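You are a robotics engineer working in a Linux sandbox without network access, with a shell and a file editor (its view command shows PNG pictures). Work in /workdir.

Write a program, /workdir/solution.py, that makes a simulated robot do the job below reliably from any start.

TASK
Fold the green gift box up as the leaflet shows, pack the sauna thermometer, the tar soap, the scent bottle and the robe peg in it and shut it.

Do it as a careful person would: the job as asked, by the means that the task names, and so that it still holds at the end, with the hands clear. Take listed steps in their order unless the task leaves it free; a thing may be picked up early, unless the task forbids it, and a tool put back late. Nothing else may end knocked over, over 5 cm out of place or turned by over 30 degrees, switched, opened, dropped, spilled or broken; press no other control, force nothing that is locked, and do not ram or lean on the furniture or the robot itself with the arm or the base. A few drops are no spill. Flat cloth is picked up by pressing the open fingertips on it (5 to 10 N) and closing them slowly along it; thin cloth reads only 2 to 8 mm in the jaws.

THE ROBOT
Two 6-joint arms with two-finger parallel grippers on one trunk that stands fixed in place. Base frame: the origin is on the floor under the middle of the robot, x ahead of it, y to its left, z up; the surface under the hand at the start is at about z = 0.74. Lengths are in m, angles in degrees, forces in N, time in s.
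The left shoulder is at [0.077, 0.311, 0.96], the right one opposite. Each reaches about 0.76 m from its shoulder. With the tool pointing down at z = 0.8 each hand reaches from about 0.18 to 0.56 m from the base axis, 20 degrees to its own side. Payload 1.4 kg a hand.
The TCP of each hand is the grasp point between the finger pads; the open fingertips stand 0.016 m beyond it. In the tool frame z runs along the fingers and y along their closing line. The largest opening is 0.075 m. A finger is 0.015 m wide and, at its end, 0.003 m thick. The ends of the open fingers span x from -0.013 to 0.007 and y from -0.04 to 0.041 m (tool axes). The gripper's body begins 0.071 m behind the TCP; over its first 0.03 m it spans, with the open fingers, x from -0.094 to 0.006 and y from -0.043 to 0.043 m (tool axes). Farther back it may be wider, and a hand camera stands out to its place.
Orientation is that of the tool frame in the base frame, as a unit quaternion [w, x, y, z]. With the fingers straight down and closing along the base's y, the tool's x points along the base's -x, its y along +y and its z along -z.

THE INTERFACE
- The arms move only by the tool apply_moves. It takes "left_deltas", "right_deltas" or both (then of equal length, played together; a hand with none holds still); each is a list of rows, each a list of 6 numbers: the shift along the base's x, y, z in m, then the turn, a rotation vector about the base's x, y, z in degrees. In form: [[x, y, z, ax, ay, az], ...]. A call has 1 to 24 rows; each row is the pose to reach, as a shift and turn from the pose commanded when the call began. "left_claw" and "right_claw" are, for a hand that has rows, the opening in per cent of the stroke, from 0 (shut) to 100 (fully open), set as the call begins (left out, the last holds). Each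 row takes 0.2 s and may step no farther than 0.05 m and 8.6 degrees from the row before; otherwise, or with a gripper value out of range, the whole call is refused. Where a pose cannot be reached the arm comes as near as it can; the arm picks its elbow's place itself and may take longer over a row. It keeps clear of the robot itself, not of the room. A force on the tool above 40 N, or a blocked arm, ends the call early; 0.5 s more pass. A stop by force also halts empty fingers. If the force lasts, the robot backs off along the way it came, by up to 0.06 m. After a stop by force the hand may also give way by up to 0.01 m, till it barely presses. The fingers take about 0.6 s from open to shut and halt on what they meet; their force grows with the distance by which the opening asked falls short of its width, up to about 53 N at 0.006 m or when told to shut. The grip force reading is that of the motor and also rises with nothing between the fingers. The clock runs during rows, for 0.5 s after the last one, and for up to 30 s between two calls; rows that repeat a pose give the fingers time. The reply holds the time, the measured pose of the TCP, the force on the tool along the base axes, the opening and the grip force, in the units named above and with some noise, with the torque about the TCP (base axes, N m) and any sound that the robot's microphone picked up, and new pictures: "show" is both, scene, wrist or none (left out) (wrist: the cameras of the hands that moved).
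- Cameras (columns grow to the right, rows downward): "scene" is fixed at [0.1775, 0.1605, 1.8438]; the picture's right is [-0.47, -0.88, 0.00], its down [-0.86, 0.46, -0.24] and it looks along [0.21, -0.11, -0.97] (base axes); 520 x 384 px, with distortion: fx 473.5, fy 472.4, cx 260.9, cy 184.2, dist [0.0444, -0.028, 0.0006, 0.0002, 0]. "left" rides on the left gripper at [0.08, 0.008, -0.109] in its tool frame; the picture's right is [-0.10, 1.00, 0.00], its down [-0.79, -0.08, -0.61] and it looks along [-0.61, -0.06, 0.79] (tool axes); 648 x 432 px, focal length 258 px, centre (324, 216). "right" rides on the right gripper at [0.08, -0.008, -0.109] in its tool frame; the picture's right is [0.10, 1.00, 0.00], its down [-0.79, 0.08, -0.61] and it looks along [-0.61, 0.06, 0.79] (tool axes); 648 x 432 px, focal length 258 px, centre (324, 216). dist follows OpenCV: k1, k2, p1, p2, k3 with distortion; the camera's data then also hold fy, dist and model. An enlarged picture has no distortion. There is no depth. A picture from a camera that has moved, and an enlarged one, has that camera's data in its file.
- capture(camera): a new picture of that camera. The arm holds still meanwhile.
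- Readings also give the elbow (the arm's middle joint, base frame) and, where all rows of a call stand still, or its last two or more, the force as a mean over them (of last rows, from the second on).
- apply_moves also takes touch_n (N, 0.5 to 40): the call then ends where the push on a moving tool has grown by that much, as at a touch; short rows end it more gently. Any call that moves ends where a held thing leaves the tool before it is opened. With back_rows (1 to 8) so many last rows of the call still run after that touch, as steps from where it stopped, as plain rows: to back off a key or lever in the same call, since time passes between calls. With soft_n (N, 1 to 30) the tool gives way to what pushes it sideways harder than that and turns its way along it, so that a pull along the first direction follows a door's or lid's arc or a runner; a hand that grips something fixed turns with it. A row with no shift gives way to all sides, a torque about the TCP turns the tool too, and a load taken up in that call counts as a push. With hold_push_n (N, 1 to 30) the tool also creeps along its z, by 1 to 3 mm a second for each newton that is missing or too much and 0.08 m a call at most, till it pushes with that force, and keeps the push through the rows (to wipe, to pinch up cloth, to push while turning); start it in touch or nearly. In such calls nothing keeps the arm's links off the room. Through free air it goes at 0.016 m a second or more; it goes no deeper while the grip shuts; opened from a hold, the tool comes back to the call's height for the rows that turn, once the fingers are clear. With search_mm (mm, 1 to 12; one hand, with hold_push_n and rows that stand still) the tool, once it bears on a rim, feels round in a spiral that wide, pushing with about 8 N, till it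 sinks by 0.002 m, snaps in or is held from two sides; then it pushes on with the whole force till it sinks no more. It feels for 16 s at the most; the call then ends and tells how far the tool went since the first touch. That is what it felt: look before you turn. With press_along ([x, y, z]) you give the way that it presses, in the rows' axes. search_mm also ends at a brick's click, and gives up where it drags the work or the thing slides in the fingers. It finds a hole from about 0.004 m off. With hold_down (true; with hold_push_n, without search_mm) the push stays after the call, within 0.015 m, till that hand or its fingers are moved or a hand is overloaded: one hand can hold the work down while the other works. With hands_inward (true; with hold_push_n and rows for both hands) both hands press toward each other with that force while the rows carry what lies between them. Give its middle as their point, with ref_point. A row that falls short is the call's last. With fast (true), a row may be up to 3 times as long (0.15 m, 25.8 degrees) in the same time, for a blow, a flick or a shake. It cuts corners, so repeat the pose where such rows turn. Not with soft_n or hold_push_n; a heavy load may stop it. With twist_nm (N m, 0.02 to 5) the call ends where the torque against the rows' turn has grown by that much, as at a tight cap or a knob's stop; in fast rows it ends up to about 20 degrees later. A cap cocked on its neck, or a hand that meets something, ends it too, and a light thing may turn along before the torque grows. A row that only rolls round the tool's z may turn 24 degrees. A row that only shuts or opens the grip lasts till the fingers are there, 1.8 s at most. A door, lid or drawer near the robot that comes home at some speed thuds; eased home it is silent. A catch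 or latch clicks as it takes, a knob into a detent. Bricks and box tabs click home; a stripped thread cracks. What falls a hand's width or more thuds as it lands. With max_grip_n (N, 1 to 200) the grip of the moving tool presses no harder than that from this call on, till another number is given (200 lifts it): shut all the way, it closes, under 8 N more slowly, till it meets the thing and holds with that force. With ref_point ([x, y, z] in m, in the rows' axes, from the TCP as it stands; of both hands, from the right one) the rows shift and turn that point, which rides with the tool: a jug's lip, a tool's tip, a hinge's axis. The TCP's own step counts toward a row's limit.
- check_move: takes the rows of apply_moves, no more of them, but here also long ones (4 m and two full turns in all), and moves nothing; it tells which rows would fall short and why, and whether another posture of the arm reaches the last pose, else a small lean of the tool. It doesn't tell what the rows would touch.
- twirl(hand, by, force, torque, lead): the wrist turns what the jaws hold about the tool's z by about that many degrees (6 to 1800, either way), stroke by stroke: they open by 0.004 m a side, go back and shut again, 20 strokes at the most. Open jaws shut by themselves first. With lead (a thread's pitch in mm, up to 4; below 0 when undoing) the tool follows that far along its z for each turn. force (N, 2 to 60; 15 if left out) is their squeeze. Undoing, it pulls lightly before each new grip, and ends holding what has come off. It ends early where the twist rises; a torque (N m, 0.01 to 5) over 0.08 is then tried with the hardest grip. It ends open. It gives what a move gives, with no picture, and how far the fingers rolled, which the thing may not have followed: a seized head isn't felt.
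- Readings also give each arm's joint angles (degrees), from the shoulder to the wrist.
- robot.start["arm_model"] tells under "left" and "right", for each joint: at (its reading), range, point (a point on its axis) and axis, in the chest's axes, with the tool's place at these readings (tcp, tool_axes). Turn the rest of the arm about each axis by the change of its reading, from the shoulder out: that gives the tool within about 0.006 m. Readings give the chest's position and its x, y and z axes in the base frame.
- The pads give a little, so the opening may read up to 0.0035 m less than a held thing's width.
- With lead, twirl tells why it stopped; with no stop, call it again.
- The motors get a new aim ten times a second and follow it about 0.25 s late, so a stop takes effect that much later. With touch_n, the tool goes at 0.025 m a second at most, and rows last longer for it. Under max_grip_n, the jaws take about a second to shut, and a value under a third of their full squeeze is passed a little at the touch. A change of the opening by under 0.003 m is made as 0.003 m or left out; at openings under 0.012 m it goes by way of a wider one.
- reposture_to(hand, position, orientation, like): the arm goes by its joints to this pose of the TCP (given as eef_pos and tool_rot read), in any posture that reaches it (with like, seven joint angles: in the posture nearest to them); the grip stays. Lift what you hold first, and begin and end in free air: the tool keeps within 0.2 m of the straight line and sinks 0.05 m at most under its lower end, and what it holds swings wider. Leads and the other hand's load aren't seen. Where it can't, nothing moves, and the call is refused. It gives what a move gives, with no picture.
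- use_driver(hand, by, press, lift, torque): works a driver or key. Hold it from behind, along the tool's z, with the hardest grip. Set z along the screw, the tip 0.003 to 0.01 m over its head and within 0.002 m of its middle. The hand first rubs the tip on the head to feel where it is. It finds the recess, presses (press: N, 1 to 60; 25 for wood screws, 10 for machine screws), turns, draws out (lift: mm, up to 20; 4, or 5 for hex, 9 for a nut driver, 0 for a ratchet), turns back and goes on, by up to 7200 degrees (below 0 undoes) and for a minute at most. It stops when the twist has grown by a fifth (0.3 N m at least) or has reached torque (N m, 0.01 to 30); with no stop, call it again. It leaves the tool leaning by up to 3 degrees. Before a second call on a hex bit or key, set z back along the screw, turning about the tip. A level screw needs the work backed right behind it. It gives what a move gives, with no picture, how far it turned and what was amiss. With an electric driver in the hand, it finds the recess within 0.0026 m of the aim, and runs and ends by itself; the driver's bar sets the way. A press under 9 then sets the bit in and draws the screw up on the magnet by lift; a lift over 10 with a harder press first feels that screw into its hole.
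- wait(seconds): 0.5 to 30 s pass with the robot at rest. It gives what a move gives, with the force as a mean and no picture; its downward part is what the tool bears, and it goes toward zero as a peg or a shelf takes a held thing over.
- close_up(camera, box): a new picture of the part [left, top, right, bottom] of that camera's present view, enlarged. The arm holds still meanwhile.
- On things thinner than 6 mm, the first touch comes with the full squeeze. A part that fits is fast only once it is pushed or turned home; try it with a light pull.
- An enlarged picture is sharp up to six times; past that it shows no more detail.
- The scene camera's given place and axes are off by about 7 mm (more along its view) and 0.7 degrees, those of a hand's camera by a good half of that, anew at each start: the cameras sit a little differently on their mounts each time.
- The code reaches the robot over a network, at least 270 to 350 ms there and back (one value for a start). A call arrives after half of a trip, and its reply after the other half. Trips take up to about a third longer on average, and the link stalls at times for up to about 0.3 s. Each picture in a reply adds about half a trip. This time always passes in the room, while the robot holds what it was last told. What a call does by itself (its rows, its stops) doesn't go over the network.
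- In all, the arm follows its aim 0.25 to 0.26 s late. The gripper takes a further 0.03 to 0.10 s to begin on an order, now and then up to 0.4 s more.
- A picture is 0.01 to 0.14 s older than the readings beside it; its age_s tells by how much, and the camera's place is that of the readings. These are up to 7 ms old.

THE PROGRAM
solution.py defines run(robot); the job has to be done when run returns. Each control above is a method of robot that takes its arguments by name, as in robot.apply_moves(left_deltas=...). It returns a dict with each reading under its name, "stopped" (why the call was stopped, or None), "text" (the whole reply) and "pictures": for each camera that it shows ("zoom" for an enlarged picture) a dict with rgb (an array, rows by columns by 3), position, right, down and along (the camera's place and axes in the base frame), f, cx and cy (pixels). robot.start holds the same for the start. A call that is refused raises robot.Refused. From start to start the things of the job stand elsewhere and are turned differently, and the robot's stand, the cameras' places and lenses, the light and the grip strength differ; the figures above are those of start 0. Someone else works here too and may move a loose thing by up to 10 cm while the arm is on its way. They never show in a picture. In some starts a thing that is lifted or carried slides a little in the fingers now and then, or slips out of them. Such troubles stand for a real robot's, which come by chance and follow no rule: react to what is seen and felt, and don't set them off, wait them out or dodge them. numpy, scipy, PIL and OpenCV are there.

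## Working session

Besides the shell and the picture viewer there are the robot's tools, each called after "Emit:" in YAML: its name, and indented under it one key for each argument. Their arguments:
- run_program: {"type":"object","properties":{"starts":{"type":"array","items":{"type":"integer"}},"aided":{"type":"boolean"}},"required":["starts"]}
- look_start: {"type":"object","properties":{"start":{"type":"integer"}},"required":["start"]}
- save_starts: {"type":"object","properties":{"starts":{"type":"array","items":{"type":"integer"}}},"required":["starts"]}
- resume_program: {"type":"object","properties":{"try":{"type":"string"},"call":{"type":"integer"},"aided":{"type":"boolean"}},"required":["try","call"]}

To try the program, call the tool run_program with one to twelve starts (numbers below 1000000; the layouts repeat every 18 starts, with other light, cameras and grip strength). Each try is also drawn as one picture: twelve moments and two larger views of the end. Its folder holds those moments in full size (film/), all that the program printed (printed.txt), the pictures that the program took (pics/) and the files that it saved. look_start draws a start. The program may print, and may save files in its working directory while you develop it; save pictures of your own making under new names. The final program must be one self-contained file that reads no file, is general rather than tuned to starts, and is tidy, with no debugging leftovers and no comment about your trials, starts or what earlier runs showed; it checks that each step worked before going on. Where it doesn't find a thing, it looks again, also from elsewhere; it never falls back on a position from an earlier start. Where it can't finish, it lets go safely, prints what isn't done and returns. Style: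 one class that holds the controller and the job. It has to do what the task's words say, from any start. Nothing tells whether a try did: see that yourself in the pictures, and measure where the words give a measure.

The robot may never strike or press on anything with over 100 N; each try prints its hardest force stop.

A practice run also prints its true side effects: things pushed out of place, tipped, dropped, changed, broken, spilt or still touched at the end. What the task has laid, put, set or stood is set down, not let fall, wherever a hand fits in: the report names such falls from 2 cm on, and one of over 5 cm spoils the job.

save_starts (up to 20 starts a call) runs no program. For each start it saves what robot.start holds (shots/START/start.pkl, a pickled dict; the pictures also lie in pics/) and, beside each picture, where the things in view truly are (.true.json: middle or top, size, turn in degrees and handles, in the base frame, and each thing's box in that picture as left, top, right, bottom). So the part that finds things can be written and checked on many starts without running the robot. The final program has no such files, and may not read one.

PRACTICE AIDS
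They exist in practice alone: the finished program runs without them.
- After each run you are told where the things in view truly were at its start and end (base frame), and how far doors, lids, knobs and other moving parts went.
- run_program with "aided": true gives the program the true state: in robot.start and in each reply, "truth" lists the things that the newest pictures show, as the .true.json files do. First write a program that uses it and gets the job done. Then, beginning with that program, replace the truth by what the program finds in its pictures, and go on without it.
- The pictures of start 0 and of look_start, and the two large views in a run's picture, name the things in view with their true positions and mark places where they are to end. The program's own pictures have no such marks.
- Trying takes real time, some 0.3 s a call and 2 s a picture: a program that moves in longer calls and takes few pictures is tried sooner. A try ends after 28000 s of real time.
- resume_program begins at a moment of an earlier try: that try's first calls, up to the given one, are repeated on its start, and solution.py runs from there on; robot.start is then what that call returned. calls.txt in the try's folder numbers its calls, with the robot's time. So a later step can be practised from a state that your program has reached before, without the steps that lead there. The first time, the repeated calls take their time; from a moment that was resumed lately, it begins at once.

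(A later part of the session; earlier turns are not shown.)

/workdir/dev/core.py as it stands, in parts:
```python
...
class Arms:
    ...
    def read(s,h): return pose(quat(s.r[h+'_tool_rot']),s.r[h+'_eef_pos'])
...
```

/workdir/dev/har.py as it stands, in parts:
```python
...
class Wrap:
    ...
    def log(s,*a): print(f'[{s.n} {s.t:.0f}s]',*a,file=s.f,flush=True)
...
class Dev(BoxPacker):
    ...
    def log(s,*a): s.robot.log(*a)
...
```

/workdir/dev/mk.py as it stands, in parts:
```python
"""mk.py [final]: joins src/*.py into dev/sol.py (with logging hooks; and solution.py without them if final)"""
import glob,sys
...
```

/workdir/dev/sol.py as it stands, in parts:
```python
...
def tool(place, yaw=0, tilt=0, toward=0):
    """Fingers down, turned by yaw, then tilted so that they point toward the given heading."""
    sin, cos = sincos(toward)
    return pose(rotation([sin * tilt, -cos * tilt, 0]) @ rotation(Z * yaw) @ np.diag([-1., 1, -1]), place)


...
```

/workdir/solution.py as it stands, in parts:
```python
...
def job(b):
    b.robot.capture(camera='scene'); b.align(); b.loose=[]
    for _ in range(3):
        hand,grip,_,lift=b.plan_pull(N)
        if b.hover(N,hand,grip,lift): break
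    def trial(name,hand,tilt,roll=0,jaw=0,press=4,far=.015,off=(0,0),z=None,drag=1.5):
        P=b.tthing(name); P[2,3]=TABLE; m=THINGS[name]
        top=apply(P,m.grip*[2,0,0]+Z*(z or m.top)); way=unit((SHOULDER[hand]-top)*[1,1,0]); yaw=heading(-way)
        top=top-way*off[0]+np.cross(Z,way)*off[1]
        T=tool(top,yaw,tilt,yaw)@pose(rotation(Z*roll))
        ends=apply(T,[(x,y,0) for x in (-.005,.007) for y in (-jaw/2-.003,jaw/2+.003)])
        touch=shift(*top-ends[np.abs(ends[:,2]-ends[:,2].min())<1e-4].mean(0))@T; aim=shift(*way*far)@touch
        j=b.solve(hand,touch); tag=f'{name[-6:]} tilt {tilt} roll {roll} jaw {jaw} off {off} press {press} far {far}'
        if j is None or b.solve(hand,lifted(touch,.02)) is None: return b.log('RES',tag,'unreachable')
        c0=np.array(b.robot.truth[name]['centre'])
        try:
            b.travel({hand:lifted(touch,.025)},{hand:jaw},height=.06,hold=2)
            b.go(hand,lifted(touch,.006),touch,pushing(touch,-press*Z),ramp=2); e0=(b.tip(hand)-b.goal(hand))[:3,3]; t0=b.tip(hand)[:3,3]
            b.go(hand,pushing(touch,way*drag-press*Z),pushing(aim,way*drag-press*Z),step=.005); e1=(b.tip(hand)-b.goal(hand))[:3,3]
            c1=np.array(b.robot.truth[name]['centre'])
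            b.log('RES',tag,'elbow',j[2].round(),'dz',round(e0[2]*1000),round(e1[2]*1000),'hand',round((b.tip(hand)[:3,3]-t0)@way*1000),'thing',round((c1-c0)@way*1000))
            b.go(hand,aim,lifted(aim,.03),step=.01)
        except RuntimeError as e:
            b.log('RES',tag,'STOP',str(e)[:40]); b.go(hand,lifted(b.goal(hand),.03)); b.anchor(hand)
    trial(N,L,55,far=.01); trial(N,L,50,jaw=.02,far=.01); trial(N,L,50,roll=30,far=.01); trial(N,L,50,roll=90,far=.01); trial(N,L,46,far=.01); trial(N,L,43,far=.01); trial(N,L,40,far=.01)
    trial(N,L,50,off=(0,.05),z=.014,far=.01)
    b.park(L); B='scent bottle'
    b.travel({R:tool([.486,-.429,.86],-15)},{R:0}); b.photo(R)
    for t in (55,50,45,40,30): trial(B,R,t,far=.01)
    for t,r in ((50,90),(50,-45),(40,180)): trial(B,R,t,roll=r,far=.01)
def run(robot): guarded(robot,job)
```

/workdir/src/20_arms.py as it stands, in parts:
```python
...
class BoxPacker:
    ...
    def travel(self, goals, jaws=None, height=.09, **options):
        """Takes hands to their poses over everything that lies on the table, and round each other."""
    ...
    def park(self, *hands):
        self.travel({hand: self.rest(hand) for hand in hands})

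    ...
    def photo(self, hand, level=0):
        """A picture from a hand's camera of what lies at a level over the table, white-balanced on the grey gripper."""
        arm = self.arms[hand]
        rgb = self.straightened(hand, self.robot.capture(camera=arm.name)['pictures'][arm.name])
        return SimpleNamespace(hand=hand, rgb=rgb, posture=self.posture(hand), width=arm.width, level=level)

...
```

```bash
cd /workdir; d=$(ls -d runs/* | tail -1); echo $d; grep "RES\|Error" $d/log.txt | sed 's/ [0-9]*s\]//; s/  */ /g' | cut -c1-200 | head -60
```

```text
runs/138_start356
[424 RES ometer tilt 55 roll 0 jaw 0 off (0, 0) press 4 far 0.01 elbow 58.0 dz -3 -3 hand 10 thing 0
[428 RES ometer tilt 50 roll 0 jaw 0.02 off (0, 0) press 4 far 0.01 elbow 47.0 dz -3 -3 hand 13 thing 0
[432 RES ometer tilt 50 roll 30 jaw 0 off (0, 0) press 4 far 0.01 elbow 49.0 dz -3 -3 hand 12 thing 0
[436 RES ometer tilt 50 roll 90 jaw 0 off (0, 0) press 4 far 0.01 elbow 64.0 dz -3 -3 hand 10 thing 0
[440 RES ometer tilt 46 roll 0 jaw 0 off (0, 0) press 4 far 0.01 elbow 32.0 dz -3 -3 hand 11 thing 2
[444 RES ometer tilt 43 roll 0 jaw 0 off (0, 0) press 4 far 0.01 elbow 32.0 dz -3 -3 hand 9 thing 7
[448 RES ometer tilt 40 roll 0 jaw 0 off (0, 0) press 4 far 0.01 elbow 32.0 dz -2 -3 hand 9 thing 8
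[452 RES ometer tilt 50 roll 0 jaw 0 off (0, 0.05) press 4 far 0.01 elbow 57.0 dz 2 -16 hand 22 thing -1
[459 RES bottle tilt 55 roll 0 jaw 0 off (0, 0) press 4 far 0.01 elbow 132.0 dz -1 -1 hand 12 thing 0
[463 RES bottle tilt 50 roll 0 jaw 0 off (0, 0) press 4 far 0.01 elbow 128.0 dz -1 -1 hand 12 thing 0
[467 RES bottle tilt 45 roll 0 jaw 0 off (0, 0) press 4 far 0.01 elbow 123.0 dz -1 -1 hand 11 thing 12
[471 RES bottle tilt 40 roll 0 jaw 0 off (0, 0) press 4 far 0.01 elbow 120.0 dz -1 -1 hand 11 thing 11
[475 RES bottle tilt 30 roll 0 jaw 0 off (0, 0) press 4 far 0.01 elbow 111.0 dz -1 -1 hand 10 thing 11
[479 RES bottle tilt 50 roll 90 jaw 0 off (0, 0) press 4 far 0.01 elbow 143.0 dz -2 -2 hand 11 thing 13
[483 RES bottle tilt 50 roll -45 jaw 0 off (0, 0) press 4 far 0.01 elbow 141.0 dz -2 -2 hand 12 thing 0
[484 RES bottle tilt 40 roll 180 jaw 0 off (0, 0) press 4 far 0.01 unreachable
```

```bash
cd /workdir; python3 - <<'E'
s=open('solution.py').read()
a=s.index("    trial(N,L,55,far=.01)"); b=s.index("def run(robot)")
s=s[:a]+'''    b.log('RES limits',b.arms[L].limits.round().tolist(),b.arms[R].limits[5])
    for t in (45,40,35,28):
        for r in (90,-90): trial(N,L,t,roll=r,far=.006)
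    for t,r in ((40,110),(40,-110),(30,110),(40,60),(40,-60)): trial(N,L,t,roll=r,far=.006)
    b.park(L); B='scent bottle'
    b.travel({R:tool([.486,-.429,.86],-15)},{R:0}); b.photo(R)
    for t,r in ((45,90),(45,-90),(40,90),(40,-90),(40,110),(40,-110)): trial(B,R,t,roll=r,far=.005)
'''+s[b:]
s=s.replace("'elbow',j[2].round()","'elbow',j[2].round(),'roll',j[5].round(),'true tilt',np.degrees(np.arccos(-b.tip(hand)[2,2])).round()")
open('solution.py','w').write(s)
E
```

```text
(no output)
```

Emit:
resume_program:
  try: "135_start356"
  call: 412
  aided: true

```text
start 356: the program ran to its end; ended at 1224 s after 103 calls; force stops 0; side effects: none; picture: runs/139_start356/film.png
truly, at the start (base frame, m): green gift box middle [0.365, -0.029, 0.741], turned -174.0 degrees; sauna thermometer middle [0.694, 0.162, 0.752], turned 120.0 degrees; green gift box inside top [0.365, -0.031, 0.743], turned -174.0 degrees; tar soap middle [0.257, 0.306, 0.752], turned -16.0 degrees; scent bottle middle [0.486, -0.429, 0.752], turned 154.0 degrees; robe peg middle [0.285, -0.439, 0.755], turned 101.0 degrees; green gift box front wall middle [0.354, 0.076, 0.742], turned to 0.0 degrees (shut 90.0, open 0.0); green gift box wall top middle [0.351, 0.103, 0.742], turned to 0.0 degrees (shut 90.0, open 0.0); green gift box inner wall middle [0.348, 0.13, 0.742], turned to 0.0 degrees (shut 90.0, open 0.0); green gift box right front ear middle [0.229, 0.064, 0.742], turned to 0.0 degrees (shut 90.0, open 0.0); green gift box right back ear middle [0.251, -0.147, 0.741], turned to 0.0 degrees (shut 90.0, open 0.0); green gift box right side middle [0.24, -0.042, 0.741], turned to 0.0 degrees (shut 90.0, open 0.0); green gift box left front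 ear middle [0.478, 0.091, 0.742], turned to -0.0 degrees (shut 90.0, open 0.0); green gift box back wall middle [0.376, -0.134, 0.741], turned to 0.0 degrees (shut 90.0, open 0.0); green gift box right lid wing middle [0.272, -0.25, 0.741], turned to 0.0 degrees (shut 90.0, open 0.0); green gift box lid middle [0.386, -0.234, 0.742], turned to -0.0 degrees (shut 90.0, open 0.0)
truly, at the end (base frame, m): green gift box middle [0.35, -0.002, 0.741], turned 179.0 degrees; sauna thermometer middle [0.711, 0.206, 0.752], turned 113.0 degrees; tar soap middle [0.328, 0.415, 0.752], turned 24.0 degrees; scent bottle middle [0.447, -0.418, 0.752], turned 154.0 degrees; green gift box lid flap middle [0.346, -0.295, 0.758], turned to 57.3 degrees (shut 90.0, open 0.0); green gift box left lid wing middle [0.442, -0.213, 0.76], turned to 96.3 degrees (shut 90.0, open 0.0); green gift box lid middle [0.347, -0.208, 0.742], turned to -0.0 degrees (shut 90.0, open 0.0); leaflet middle [0.642, -0.139, 0.873], turned -98.0 degrees; green gift box back wall middle [0.348, -0.108, 0.742], turned to 0.0 degrees (shut 90.0, open 0.0); green gift box left back ear middle [0.423, -0.082, 0.765], turned to 89.2 degrees (shut 90.0, open 0.0); green gift box wall top middle [0.351, 0.076, 0.79], turned to 85.6 degrees (shut 90.0, open 0.0); green gift box front wall middle [0.351, 0.08, 0.766], turned to 89.4 degrees (shut 90.0, open 0.0); green gift box right back ear middle [0.275, -0.079, 0.765], turned to 91.7 degrees (shut 90.0, open 0.0); green gift box left side middle [0.45, -0.003, 0.766], turned to 91.5 degrees (shut 90.0, open 0.0)
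truly, parts that move: green gift box front wall turns from 90 (shut) to 0 (open) degrees: 0 at the start, 0 to 89.4 on the way, 89.4 at the end; green gift box wall top turns from 90 (shut) to 0 (open) degrees: 0 at the start, 0 to 85.6 on the way, 85.6 at the end; green gift box inner wall turns from 90 (shut) to 0 (open) degrees: 0 at the start, 0 to 93.5 on the way, 93.5 at the end; green gift box right front ear turns from 90 (shut) to 0 (open) degrees: 0 at the start, 0 to 0 on the way, 0 at the end; green gift box right back ear turns from 90 (shut) to 0 (open) degrees: 0 at the start, 0 to 91.7 on the way, 91.7 at the end; green gift box right side turns from 90 (shut) to 0 (open) degrees: 0 at the start, 0 to 91.5 on the way, 91.5 at the end; green gift box left front ear turns from 90 (shut) to 0 (open) degrees: -0 at the start, -0 to -0 on the way, -0 at the end; green gift box back wall turns from 90 (shut) to 0 (open) degrees: 0 at the start, 0 to 0 on the way, 0 at the end
```

```bash
cd /workdir; d=$(ls -d runs/* | tail -1); echo $d; grep "RES\|Error" $d/log.txt | sed 's/ [0-9]*s\]//; s/  */ /g; s/jaw 0 off (0, 0) press 4 far [0-9.]*//' | cut -c1-200 | head -60
```

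```text
runs/139_start356
[421 RES limits [[-148.0, 173.0], [-88.0, 118.0], [30.0, 175.0], [-88.0, 88.0], [2.0, 178.0], [-118.0, 118.0]] [-118. 118.]
[424 RES ometer tilt 45 roll 90  elbow 56.0 roll -87.0 true tilt 44.0 dz -3 -3 hand 4 thing 1
[429 RES ometer tilt 45 roll -90  elbow 57.0 roll 87.0 true tilt 44.0 dz -4 -5 hand 7 thing 4
[434 RES ometer tilt 40 roll 90  elbow 48.0 roll -86.0 true tilt 40.0 dz -3 -2 hand 5 thing 2
[439 RES ometer tilt 40 roll -90  elbow 50.0 roll 87.0 true tilt 39.0 dz -4 -3 hand 7 thing 2
[444 RES ometer tilt 35 roll 90  elbow 35.0 roll -86.0 true tilt 35.0 dz -2 -2 hand 5 thing 1
[449 RES ometer tilt 35 roll -90  elbow 37.0 roll 86.0 true tilt 34.0 dz -4 -3 hand 6 thing 1
[454 RES ometer tilt 28 roll 90  elbow 32.0 roll -87.0 true tilt 32.0 dz -2 -2 hand 6 thing 5
[459 RES ometer tilt 28 roll -90  elbow 32.0 roll 87.0 true tilt 30.0 dz -4 -4 hand 5 thing 4
[464 RES ometer tilt 40 roll 110  elbow 64.0 roll -107.0 true tilt 39.0 dz -2 -2 hand 5 thing 1
[469 RES ometer tilt 40 roll -110  elbow 65.0 roll 107.0 true tilt 39.0 dz -4 -4 hand 4 thing 2
[474 RES ometer tilt 30 roll 110  elbow 43.0 roll -107.0 true tilt 30.0 dz -3 -2 hand 4 thing 1
[478 RES ometer tilt 40 roll 60  elbow 49.0 roll -57.0 true tilt 40.0 dz -3 -2 hand 6 thing 1
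[482 RES ometer tilt 40 roll -60  elbow 49.0 roll 57.0 true tilt 39.0 dz -4 -4 hand 6 thing 2
[489 RES bottle tilt 45 roll 90  elbow 131.0 roll 85.0 true tilt 44.0 dz -2 -2 hand 5 thing 4
[494 RES bottle tilt 45 roll -90  elbow 132.0 roll -84.0 true tilt 44.0 dz -1 -1 hand 7 thing 7
[499 RES bottle tilt 40 roll 90  elbow 130.0 roll 84.0 true tilt 39.0 dz -1 -2 hand 6 thing 7
[504 RES bottle tilt 40 roll -90  elbow 131.0 roll -84.0 true tilt 39.0 dz -1 -1 hand 7 thing 7
[509 RES bottle tilt 40 roll 110  elbow 136.0 roll 105.0 true tilt 39.0 dz -2 -1 hand 6 thing 6
[514 RES bottle tilt 40 roll -110  elbow 138.0 roll -104.0 true tilt 39.0 dz -1 -1 hand 7 thing 6
```

```bash
cd /workdir && ls src dev tools && cat solution.py && grep -n "def " src/40_handle.py
```

```text
dev:
__pycache__
boxmodel.py
cal1.py
cal2.py
cal3.py
cal4.py
cal_0.pkl
coll.npy
core.py
ctl.py
drop_harness.py
dry.py
ed.py
ex.py
fitcoll.py
fold1.py
full.py
full_run.py
fuzz.py
gaps.py
har.py
keys.py
lies.py
meas.py
mk.py
nipstat.py
nipx.py
plan.py
plat.pkl
search.py
shape.py
show.py
smk.py
sol.py
sol_old.py
tdata.pkl
tdata.py
tev.py
tips.py
tshow.py
tsw.py
x1.py
x_cal.py

src:
10_head.py
20_arms.py
30_see.py
35_things.py
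40_handle.py
50_fold.py
60_lid.py
70_job.py
90_run.py

tools:
endpics
last.sh
lg
maps.py
montage.py
py
rect.py
sm
smk
st
wl
zs
import sys; sys.path.insert(0,'/workdir/dev')
from har import *
N='sauna thermometer'
def job(b):
    b.robot.capture(camera='scene'); b.align(); b.loose=[]
    for _ in range(3):
        hand,grip,_,lift=b.plan_pull(N)
        if b.hover(N,hand,grip,lift): break
    def trial(name,hand,tilt,roll=0,jaw=0,press=4,far=.015,off=(0,0),z=None,drag=1.5):
        P=b.tthing(name); P[2,3]=TABLE; m=THINGS[name]
        top=apply(P,m.grip*[2,0,0]+Z*(z or m.top)); way=unit((SHOULDER[hand]-top)*[1,1,0]); yaw=heading(-way)
        top=top-way*off[0]+np.cross(Z,way)*off[1]
        T=tool(top,yaw,tilt,yaw)@pose(rotation(Z*roll))
        ends=apply(T,[(x,y,0) for x in (-.005,.007) for y in (-jaw/2-.003,jaw/2+.003)])
        touch=shift(*top-ends[np.abs(ends[:,2]-ends[:,2].min())<1e-4].mean(0))@T; aim=shift(*way*far)@touch
        j=b.solve(hand,touch); tag=f'{name[-6:]} tilt {tilt} roll {roll} jaw {jaw} off {off} press {press} far {far}'
        if j is None or b.solve(hand,lifted(touch,.02)) is None: return b.log('RES',tag,'unreachable')
        c0=np.array(b.robot.truth[name]['centre'])
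        try:
            b.travel({hand:lifted(touch,.025)},{hand:jaw},height=.06,hold=2)
            b.go(hand,lifted(touch,.006),touch,pushing(touch,-press*Z),ramp=2); e0=(b.tip(hand)-b.goal(hand))[:3,3]; t0=b.tip(hand)[:3,3]
            b.go(hand,pushing(touch,way*drag-press*Z),pushing(aim,way*drag-press*Z),step=.005); e1=(b.tip(hand)-b.goal(hand))[:3,3]
            c1=np.array(b.robot.truth[name]['centre'])
            b.log('RES',tag,'elbow',j[2].round(),'roll',j[5].round(),'true tilt',np.degrees(np.arccos(-b.tip(hand)[2,2])).round(),'dz',round(e0[2]*1000),round(e1[2]*1000),'hand',round((b.tip(hand)[:3,3]-t0)@way*1000),'thing',round((c1-c0)@way*1000))
            b.go(hand,aim,lifted(aim,.03),step=.01)
        except RuntimeError as e:
            b.log('RES',tag,'STOP',str(e)[:40]); b.go(hand,lifted(b.goal(hand),.03)); b.anchor(hand)
    b.log('RES limits',b.arms[L].limits.round().tolist(),b.arms[R].limits[5])
    for t in (45,40,35,28):
        for r in (90,-90): trial(N,L,t,roll=r,far=.006)
    for t,r in ((40,110),(40,-110),(30,110),(40,60),(40,-60)): trial(N,L,t,roll=r,far=.006)
    b.park(L); B='scent bottle'
    b.travel({R:tool([.486,-.429,.86],-15)},{R:0}); b.photo(R)
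    for t,r in ((45,90),(45,-90),(40,90),(40,-90),(40,110),(40,-110)): trial(B,R,t,roll=r,far=.005)
def run(robot): guarded(robot,job)
4:    def over_box(self, place, yaw=0, tilt=0, toward=0):
8:    def outermost_aims(self, station):
22:    def lack_of_room(self, hand, aim):
32:    def plan_station(self, station):
53:    def plan_slide(self, hand, end):
66:    def slide_blank(self, target):
92:    def wall_grip(self, name, *where):
97:    def shift_box(self, target):
117:    def place_box(self, station):
122:    def approach(self, aims, jaws):
131:    def packed(self, name):
136:    def free_room(self, name):
144:    def off_things(self, name, points):
149:    def plan_carry(self, name, targets, lift, tilts):
154:            def reachable(frame):
170:    def plan_pull(self, name):
180:    def pull(self, name, hand, touch):
185:        def cost(end):
197:    def carry(self, name, hand, grip, goal, lift):
222:    def slip(self, name, hand, grip):
229:    def set_down(self, hand, end):
241:    def parking(self, name, hand):
252:    def hover(self, name, hand, grip, lift):
264:    def bring(self, name, slot=None):
282:    def look_at(self, name, hand):
292:    def clear_table(self):
299:        def margin(name):
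306:    def pack(self, name):
310:        def slot(hand):
314:        def done():
```

```bash
cd /workdir && cat src/40_handle.py
```

```text
    # ------------------------------------------------------------------ placing the box

    def over_box(self, place, yaw=0, tilt=0, toward=0):
        """A hand's pose at a place in the box frame; the turns count from the box's far side."""
        return self.box @ tool(place, yaw + 180, tilt, toward + 180)

    def outermost_aims(self, station):
        """The hands and their aims that need the most room at a station."""
        for name, recipe in EDGES.items():
            if recipe.station == station:
                nip, sweep = self.crease(name, *recipe.nip[1:]), self.crease(name, *recipe.sweep[1:])
                yield from ((recipe.nip[0], self.pad(nip, -1, -.018, CARD, .065, roll, (0, -22))) for roll in (3, -26))
                yield recipe.sweep[0], self.pad(sweep, 1, sweep.length + .008, 0, STROKE, recipe.rolls[0], (0, -1))
                yield OTHER[recipe.sweep[0]], pushing(self.holding(recipe), -Z * recipe.force)
        for name, (hand, _) in EARS.items():
            if name.split()[0] + ' ears' == station:
                yield hand, self.at_ear(name, -45, gap=.022)
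                yield from ((hand, self.at_ear(name, angle)) for angle in (-15, 0, 30, 90, 150))
                yield OTHER[hand], pushing(self.steadying(OTHER[hand]), -Z * 15)

    def lack_of_room(self, hand, aim):
        """How much room a hand lacks at an aim: to the leaflet, to the platform or in its own joints."""
        joints = self.solve(hand, aim[0], spare=3)
        if joints is None:
            return .05
        return max(.012 - self.off_leaflet(self.body(hand, joints)),
                   1.5 * (.02 - self.off_platform(hand, self.ahead(hand, joints, aim[1]))),
                   (joints[2] - 150) / 500, (45 - joints[2]) / 1000,
                   (apart(self.forward(hand, joints), aim[0])[1] - 6) / 1000)

    def plan_station(self, station):
        """The pose nearest to the wished one at which the box rests on the table and the hands have room."""
        (wish, angles), now = STATIONS[station], self.box
        frames = panel_frames(angles)
        corners = np.vstack([apply(frames[name], face) for name, (face, _) in zip(PANELS, POLYGONS)])
        props = [(x, y, 0) for x, y in (*product((-.08, .08), (-.07, .07)), (0, .2), (0, -.17))]
        changes = (np.array(list(np.ndindex(31, 21, 9))) - [22, 10, 4]) * [.005, .015, 4]
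        costs = ((changes / (.01, .03, 4)) ** 2).sum(1)
        best, least = None, np.inf
        for cost, change in zip(np.sort(costs), changes[np.argsort(costs)]):
            self.box = on_table(*wish + change)
            lacks = chain([.022 - self.room[cells(apply(self.box, props))].min(),
                           .008 - self.off_leaflet(np.pad(apply(self.box, corners), ((0, 0), (0, 1))))],
                          starmap(self.lack_of_room, self.outermost_aims(station)))
            while cost < least and (lack := next(lacks, None)) is not None:
                cost += (max(lack, 0) / .0015) ** 2
            if cost < least:
                best, least = self.box, cost
        self.box = now
        return best

    def plan_slide(self, hand, end):
        """A pose in the box frame at which a hand can slide the flat blank to its end pose, or None."""
        halfway = blend(self.box, end, .5)
        spots = (.26, .22, .17) if hand == R else (-.04,) if self.angles['front wall'] > 10 else (-.15, -.1, -.04)
        for tilt, y, x in product((0, 20, 35), spots, (0, -.05, .05)):
            place = apply(halfway, [x, y, CARD + .007 * sincos(tilt)[0]])
            yaw = heading(place - SHOULDER[hand])
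            touch = inverse(halfway) @ tool(place, yaw, tilt, yaw)
            if all(self.reaches(hand, box @ touch, .025) and self.room[cells((box @ touch)[:3, 3])] > .015
                   for box in (self.box, end)):
                return touch
        return None

    def slide_blank(self, target):
        """Slides the flat blank toward a pose under the shut fingertips, of both hands if they reach."""
        distance, angle = apart(self.box, target)
        most = min(1.2, .13 / (distance + .004 * angle))
        for hands, part in product(((L, R), (L,), (R,)), (most, most / 2, most / 4)):
            end = blend(self.box, target, part)
            touches = {hand: self.plan_slide(hand, end) for hand in hands}
            if all(touch is not None for touch in touches.values()):
                break
        else:
            raise RuntimeError('no hand can slide the box')
        starts, ends = ({hand: box @ touch for hand, touch in touches.items()} for box in (self.box, end))
        shifts = {hand: (ends[hand] - starts[hand])[:3, 3] for hand in hands}
        longest = np.linalg.norm(list(shifts.values()), axis=1).max()
        presses = {hand: -Z * (2 + 4 * np.linalg.norm(shifts[hand]) / longest) for hand in hands}
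        forces = {hand: presses[hand] + 3.2 * shifts[hand] / longest for hand in hands}
        self.approach(starts, dict.fromkeys(hands, 0))
        self.move({hand: [lifted(starts[hand], .004), pushing(starts[hand], presses[hand])] for hand in hands},
                  step=.02, ramp=3)
        stops = [blend(self.box, end, part) for part in (0, .25, .5, .75, 1)]
        self.move({hand: [pushing(stop @ touches[hand], forces[hand]) for stop in stops] for hand in hands},
                  step=.008, turn=3, hold=1)
        self.box = blend(self.box, end, .8)
        self.move({hand: [pushing(aim, presses[hand]), aim, self.raised(hand, aim, .07)] for hand, aim in ends.items()},
                  step=.02)

    def wall_grip(self, name, *where):
        """A hand's pose astride a wall that stands."""
        sin, cos = sincos(self.angles[name])
        return self.pad(self.crease(name, *where), 1, .024 * cos / sin - .003 * (name == 'front wall'), .024, 0, 0)[0]

    def shift_box(self, target):
        """Slides the box toward a pose, by one of its walls where a hand can grip one."""
        sides = [name for name in SIDES_UP if self.angles[name] > 70]
        walls = ['front wall'] if self.angles['inner wall'] > 75 else sides
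        for part, lean, hand, wall, along, finger in product((1, .5, .25), (0, 17, -17), SIDE, walls,
                                                             (0, -.045, .045), (1, -1)):
            start, end = self.wall_grip(wall, along, finger, lean), blend(self.box, target, part)
            stops = [blend(self.box, end, part) @ inverse(self.box) @ start for part in (0, .33, .67, 1)]
            if all(self.reaches(hand, lifted(stop, up), .005) for stop in stops[::3] for up in (0, .04)):
                break
        else:
            return self.slide_blank(target)
        self.approach({hand: start}, {hand: .03})
        self.go(hand, start)
        self.go(hand, start, jaw=0, grip=25, hold=2)
        self.go(hand, *stops, step=.015, turn=3, hold=1)
        self.box = end
        self.go(hand, stops[-1], stops[-1], jaw=.028, grip=200, hold=2)
        self.go(hand, self.raised(hand, stops[-1], .08), step=.02)

    def place_box(self, station):
        target = self.stations[station]
        self.achieve(None, partial(self.shift_box, target),
                     lambda: np.less(apart(self.box, target), (.006, 2.5)).all(), tries=8)

    def approach(self, aims, jaws):
        """Brings hands over their aims at the box; a hand with no aim goes aside."""
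        height = max(.07, self.headroom())
        self.travel({hand: self.raised(hand, aims[hand], height) if hand in aims else self.rest(hand)
                     for hand in SIDE}, jaws, hold=1)
        self.check_box(next(iter(aims)))

    # ------------------------------------------------------------------ handling the things

    def packed(self, name):
        """Whether a thing lies between the walls of the folded box."""
        x, y, _ = apply(inverse(self.box), self.things[name][:3, 3])
        return abs(x) < .08 and abs(y) < .055 and self.angles['inner wall'] > 60

    def free_room(self, name):
        """For each cell, how much room the thing would have there."""
        room = np.minimum(self.room, ndimage.distance_transform_edt(1 - self.footprint(self.box, self.angles)) * CELL)
        for other, place in self.things.items():
            if other != name:
                room = np.minimum(room, np.linalg.norm(GRID - place[:3, 3], axis=2) - self.models[other].radius)
        return room - self.models[name].radius

    def off_things(self, name, points):
        """How far some points are from the things other than the named one."""
        return min(to_block(apply(inverse(place), points), *np.outer((-1, 1), self.models[other].extent)).min()
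                   for other, place in self.things.items() if other != name)

    def plan_carry(self, name, targets, lift, tilts):
        """The best hand, its pose in the thing's frame, the thing's goal and the lift, or None."""
        model, place, room, plans = self.models[name], self.things[name], self.free_room(name), []
        fingertips = [(x, side * (model.width / 2 + .015), 0) for x in (-.01, .005) for side in (1, -1)]
        for tilt, yaw, hand in product(tilts, range(0, 360, 15 if model.round else 180), SIDE):
            def reachable(frame):
                camera = apply(frame @ grip, CAMERA)
                return ((camera[2] > TABLE + .075 or room[cells(camera)] > 0)
                        and all(self.reaches(hand, lifted(frame @ grip, up)) for up in (0, lift)))

            grip = tool(model.grip + Z * .007 * abs(sincos(tilt)[0]), yaw, tilt, yaw)
            free = self.packed(name) or self.off_things(name, apply(place @ grip, fingertips)) > .003
            if free and np.linalg.norm(place[:3, 3] - SHOULDER[hand]) < .7 and reachable(place):
                twist = np.abs(self.solve(hand, place @ grip) - self.arms[hand].home)[5] / 400
                for cost, spot, turn in targets(hand):
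                    goal = pose(rotation(Z * (turn - yaw)), spot)
                    if reachable(goal):
                        plans.append((cost + abs(tilt) / 100 + twist, hand, grip, goal, lift))
                        break
        return min(plans, key=lambda plan: plan[0])[1:] if plans else None

    def plan_pull(self, name):
        """The hand, and its pose on top of a thing that no hand can grip."""
        top = apply(self.things[name], self.models[name].grip * [2, 0, 0] + Z * self.models[name].top)
        for tilt, hand, turn in product((20, 0, -20, 30, -35, 40, 50), SIDE, (0, -25, 25, -50, 50)):
            yaw = heading(top - SHOULDER[hand]) + turn
            touch = tool(top, yaw, tilt, yaw) @ shift(-.007 * np.sign(tilt), 0, 0)
            if self.reaches(hand, touch, 0) and self.reaches(hand, lifted(touch, .04), 0):
                return hand, inverse(self.things[name]) @ touch, None, .04
        raise Unfinished(f'the {name} lies out of reach')

    def pull(self, name, hand, touch):
        """Draws a thing nearer under the shut fingertips."""
        start = self.things[name][:3, 3]
        room = self.free_room(name)

        def cost(end):
            squeeze = np.maximum(.01 - room[cells(np.linspace(start, end, 8)[2:])], 0)
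            return abs(np.linalg.norm(end - SHOULDER[hand]) - .42) + 4 * squeeze.mean() + 4 * squeeze[-1]

        ends = [start + rotation(Z * turn) @ X * far for turn in range(0, 360, 15) for far in (.06, .1, .14, .18)]
        ends = sorted(ends, key=cost)
        end = next((end for end in ends if self.reaches(hand, shift(*end - start) @ touch, 0)), start)
        aim, drag = shift(*end - start) @ touch, 1.5 * unit(end - start + Z * 1e-4)
        self.go(hand, lifted(touch, .006), touch, pushing(touch, -4 * Z), jaw=0, ramp=2)
        self.go(hand, pushing(touch, drag - 4 * Z), pushing(aim, drag - 4 * Z), aim, lifted(aim, .04), step=.01)
        self.things[name] = shift(*end - start) @ self.things[name]

    def carry(self, name, hand, grip, goal, lift):
        """Grips a thing under a hand, lifts it and sets it down at its goal."""
        model, start = self.models[name], self.things[name] @ grip
        opening = model.width + (.012 if self.packed(name) else .026)
        self.go(hand, lifted(start, .03), start, jaw=opening, step=.008, hold=1)
        if self.tip(hand)[2, 3] > start[2, 3] + .007:
            self.go(hand, lifted(start, .04))
            raise RuntimeError(f'a finger has come down on the {name}')
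        self.go(hand, start, jaw=0, grip=25, hold=3)
        if all(abs(self.arms[hand].width - lie.width) > .007 for lie in self.lies(name)):
            raise RuntimeError(f'the {name} is not in the fingers')
        grip = lifted(grip, self.tip(hand)[2, 3] - start[2, 3])
        end = goal @ grip
        try:
            self.go(hand, lifted(start, lift))
            self.travel({hand: lifted(end, lift)}, height=end[2, 3] - TABLE + lift, grip=None, step=.025, hold=2)
        except RuntimeError as trouble:
            held = self.tip(hand) @ inverse(grip)
            self.things[name] = on_table(*held[:2, 3], heading(held[:, 0]))
            if 'left the tool' not in str(trouble):
                self.set_down(hand, self.things[name] @ grip)
            raise
        self.things[name] = goal
        self.set_down(hand, shift(*-self.slip(name, hand, grip)) @ end)

    def slip(self, name, hand, grip):
        """How far a held thing is seen to be from where the fingers should hold it."""
        due = self.tip(hand) @ inverse(grip)
        photo = self.photo(hand, due[2, 3] - TABLE)
        score, seen = self.refine(self.models[name], photo, np.r_[due[:2, 3], heading(due[:, 0])])
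        return np.r_[seen[:2] - due[:2, 3], 0] * (score > .58)

    def set_down(self, hand, end):
        """Lowers a held thing till it stands, a little aside if it meets something on the way, and lets it go."""
        for aside in ((0, 0), (0, -.005), (0, .005), (.005, 0), (-.005, 0), (0, 0)):
            spot = shift(*self.box[:3, :2] @ aside) @ end
            self.go(hand, lifted(spot, .033), lifted(spot, .008), step=.012, hold=1)
            if self.tip(hand)[2, 3] < end[2, 3] + .017:
                break
            self.go(hand, lifted(spot, .033))
        self.go(hand, pushing(spot, -2 * Z), step=.004, hold=1)
        self.go(hand, spot, jaw=self.arms[hand].width + .009, grip=200, hold=2)
        self.go(hand, lifted(spot, .03), self.raised(hand, spot, .08), step=.012)

    def parking(self, name, hand):
        """Free spots off the box's way for a thing: the cost, the place and the hand's yaw there."""
        reach = np.linalg.norm(GRID - SHOULDER[hand], axis=2)
        cost = (np.linalg.norm(GRID - self.things[name][:3, 3], axis=2) / 4 + 3 * np.maximum(reach - .42, 0)
                + 8 * np.maximum(.05 - self.free_room(name), 0) + 9 * (reach < .27)
                + 9 * ((GRID[..., 0] < .29) & (np.abs(GRID[..., 1]) < .53))
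                + 20 * np.maximum(self.models[name].radius + .055 - self.aside, 0))[::5, ::5].ravel()
        places = GRID[::5, ::5].reshape(-1, 3)
        return [(cost[index], places[index], heading(places[index] - SHOULDER[hand]))
                for index in np.argsort(cost)[:25]]

    def hover(self, name, hand, grip, lift):
        """Brings a hand down over a thing by stages; tells whether the thing still lies as it was planned for."""
        planned = self.things[name]
        for height in (.09, .045):
            over = self.raised(hand, self.things[name] @ grip, height)
            self.travel({hand: over, OTHER[hand]: self.rest(OTHER[hand])}, {hand: STROKE}, hold=2)
            self.look_at(name, hand)
            if (np.greater(apart(planned, self.things[name]), (.02, 15)).any()
                    or any(self.solve(hand, lifted(self.things[name] @ grip, up)) is None for up in (0, lift))):
                return False
        return True

    def bring(self, name, slot=None):
        """Takes a thing to its slot, else to a free spot, else draws it nearer; it is looked at before and after."""
        for _ in range(4):
            spots = cache(partial(self.parking, name))
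            hand, grip, goal, lift = (slot and self.plan_carry(name, slot, .066, (0, 15))
                                      or self.plan_carry(name, spots, .042, (0, -15, 15, 30, -30, 40, 48))
                                      or self.plan_pull(name))
            if self.hover(name, hand, grip, lift):
                break
        else:
            raise RuntimeError(f'the {name} is seen in another place each time')
        if goal is None:
            self.attempt(partial(self.pull, name, hand, self.things[name] @ grip))
        elif not self.attempt(partial(self.carry, name, hand, grip, goal, lift)):
            self.fumbled.add(name)
        self.travel({hand: self.raised(hand, self.things[name] @ grip, .12)}, {hand: STROKE}, hold=2)
        self.look_at(name, hand)

    def look_at(self, name, hand):
        """Notes where a thing lies that should be under a hand."""
        place, over = self.find_thing(name, [self.photo(hand)], self.things[name][:3, 3]), self.goal(hand)
        if place is None:
            self.fumbled.add(name)
            self.search([name])
            self.travel({hand: over, OTHER[hand]: self.rest(OTHER[hand])}, {hand: STROKE})
        else:
            self.things[name] = place

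    def clear_table(self):
        """Moves the things aside that lie where the box will be worked on."""
        stops = [self.box, *self.stations.values()]
        used = sum(self.footprint(blend(start, end, part), angles) for part in (.25, .5, .75, 1)
                   for start, end, (_, angles) in zip(stops, stops[1:], STATIONS.values()))
        self.aside = ndimage.distance_transform_edt(used == 0) * CELL

        def margin(name):
            return self.aside[cells(self.things[name][:3, 3])] - self.models[name].radius

        for name in sorted(THINGS, key=margin, reverse=True):
            self.achieve(f'the {name} is in the way', partial(self.bring, name), lambda: margin(name) > .035,
                         tries=6, look=False)

    def pack(self, name):
        """Lays a thing in its place in the box."""
        spot, leeway = SLOTS[name]

        def slot(hand):
            yaw = heading(-self.box[:, 0]) - (0 if THINGS[name].round else 90 * SIDE[hand])
            return [(0, apply(self.box, [*spot, CARD]), yaw)]

        def done():
            place = inverse(self.box) @ self.things[name]
            askew = 0 if THINGS[name].round else abs(place[0, 0])
            return (np.abs(place[:2, 3] - spot) < leeway).all() and askew < .3

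        self.loose = []
        self.achieve(None, partial(self.bring, name, slot), done, tries=6)
        if not self.packed(name):
            raise Unfinished(f'the {name} is not in the box')
```

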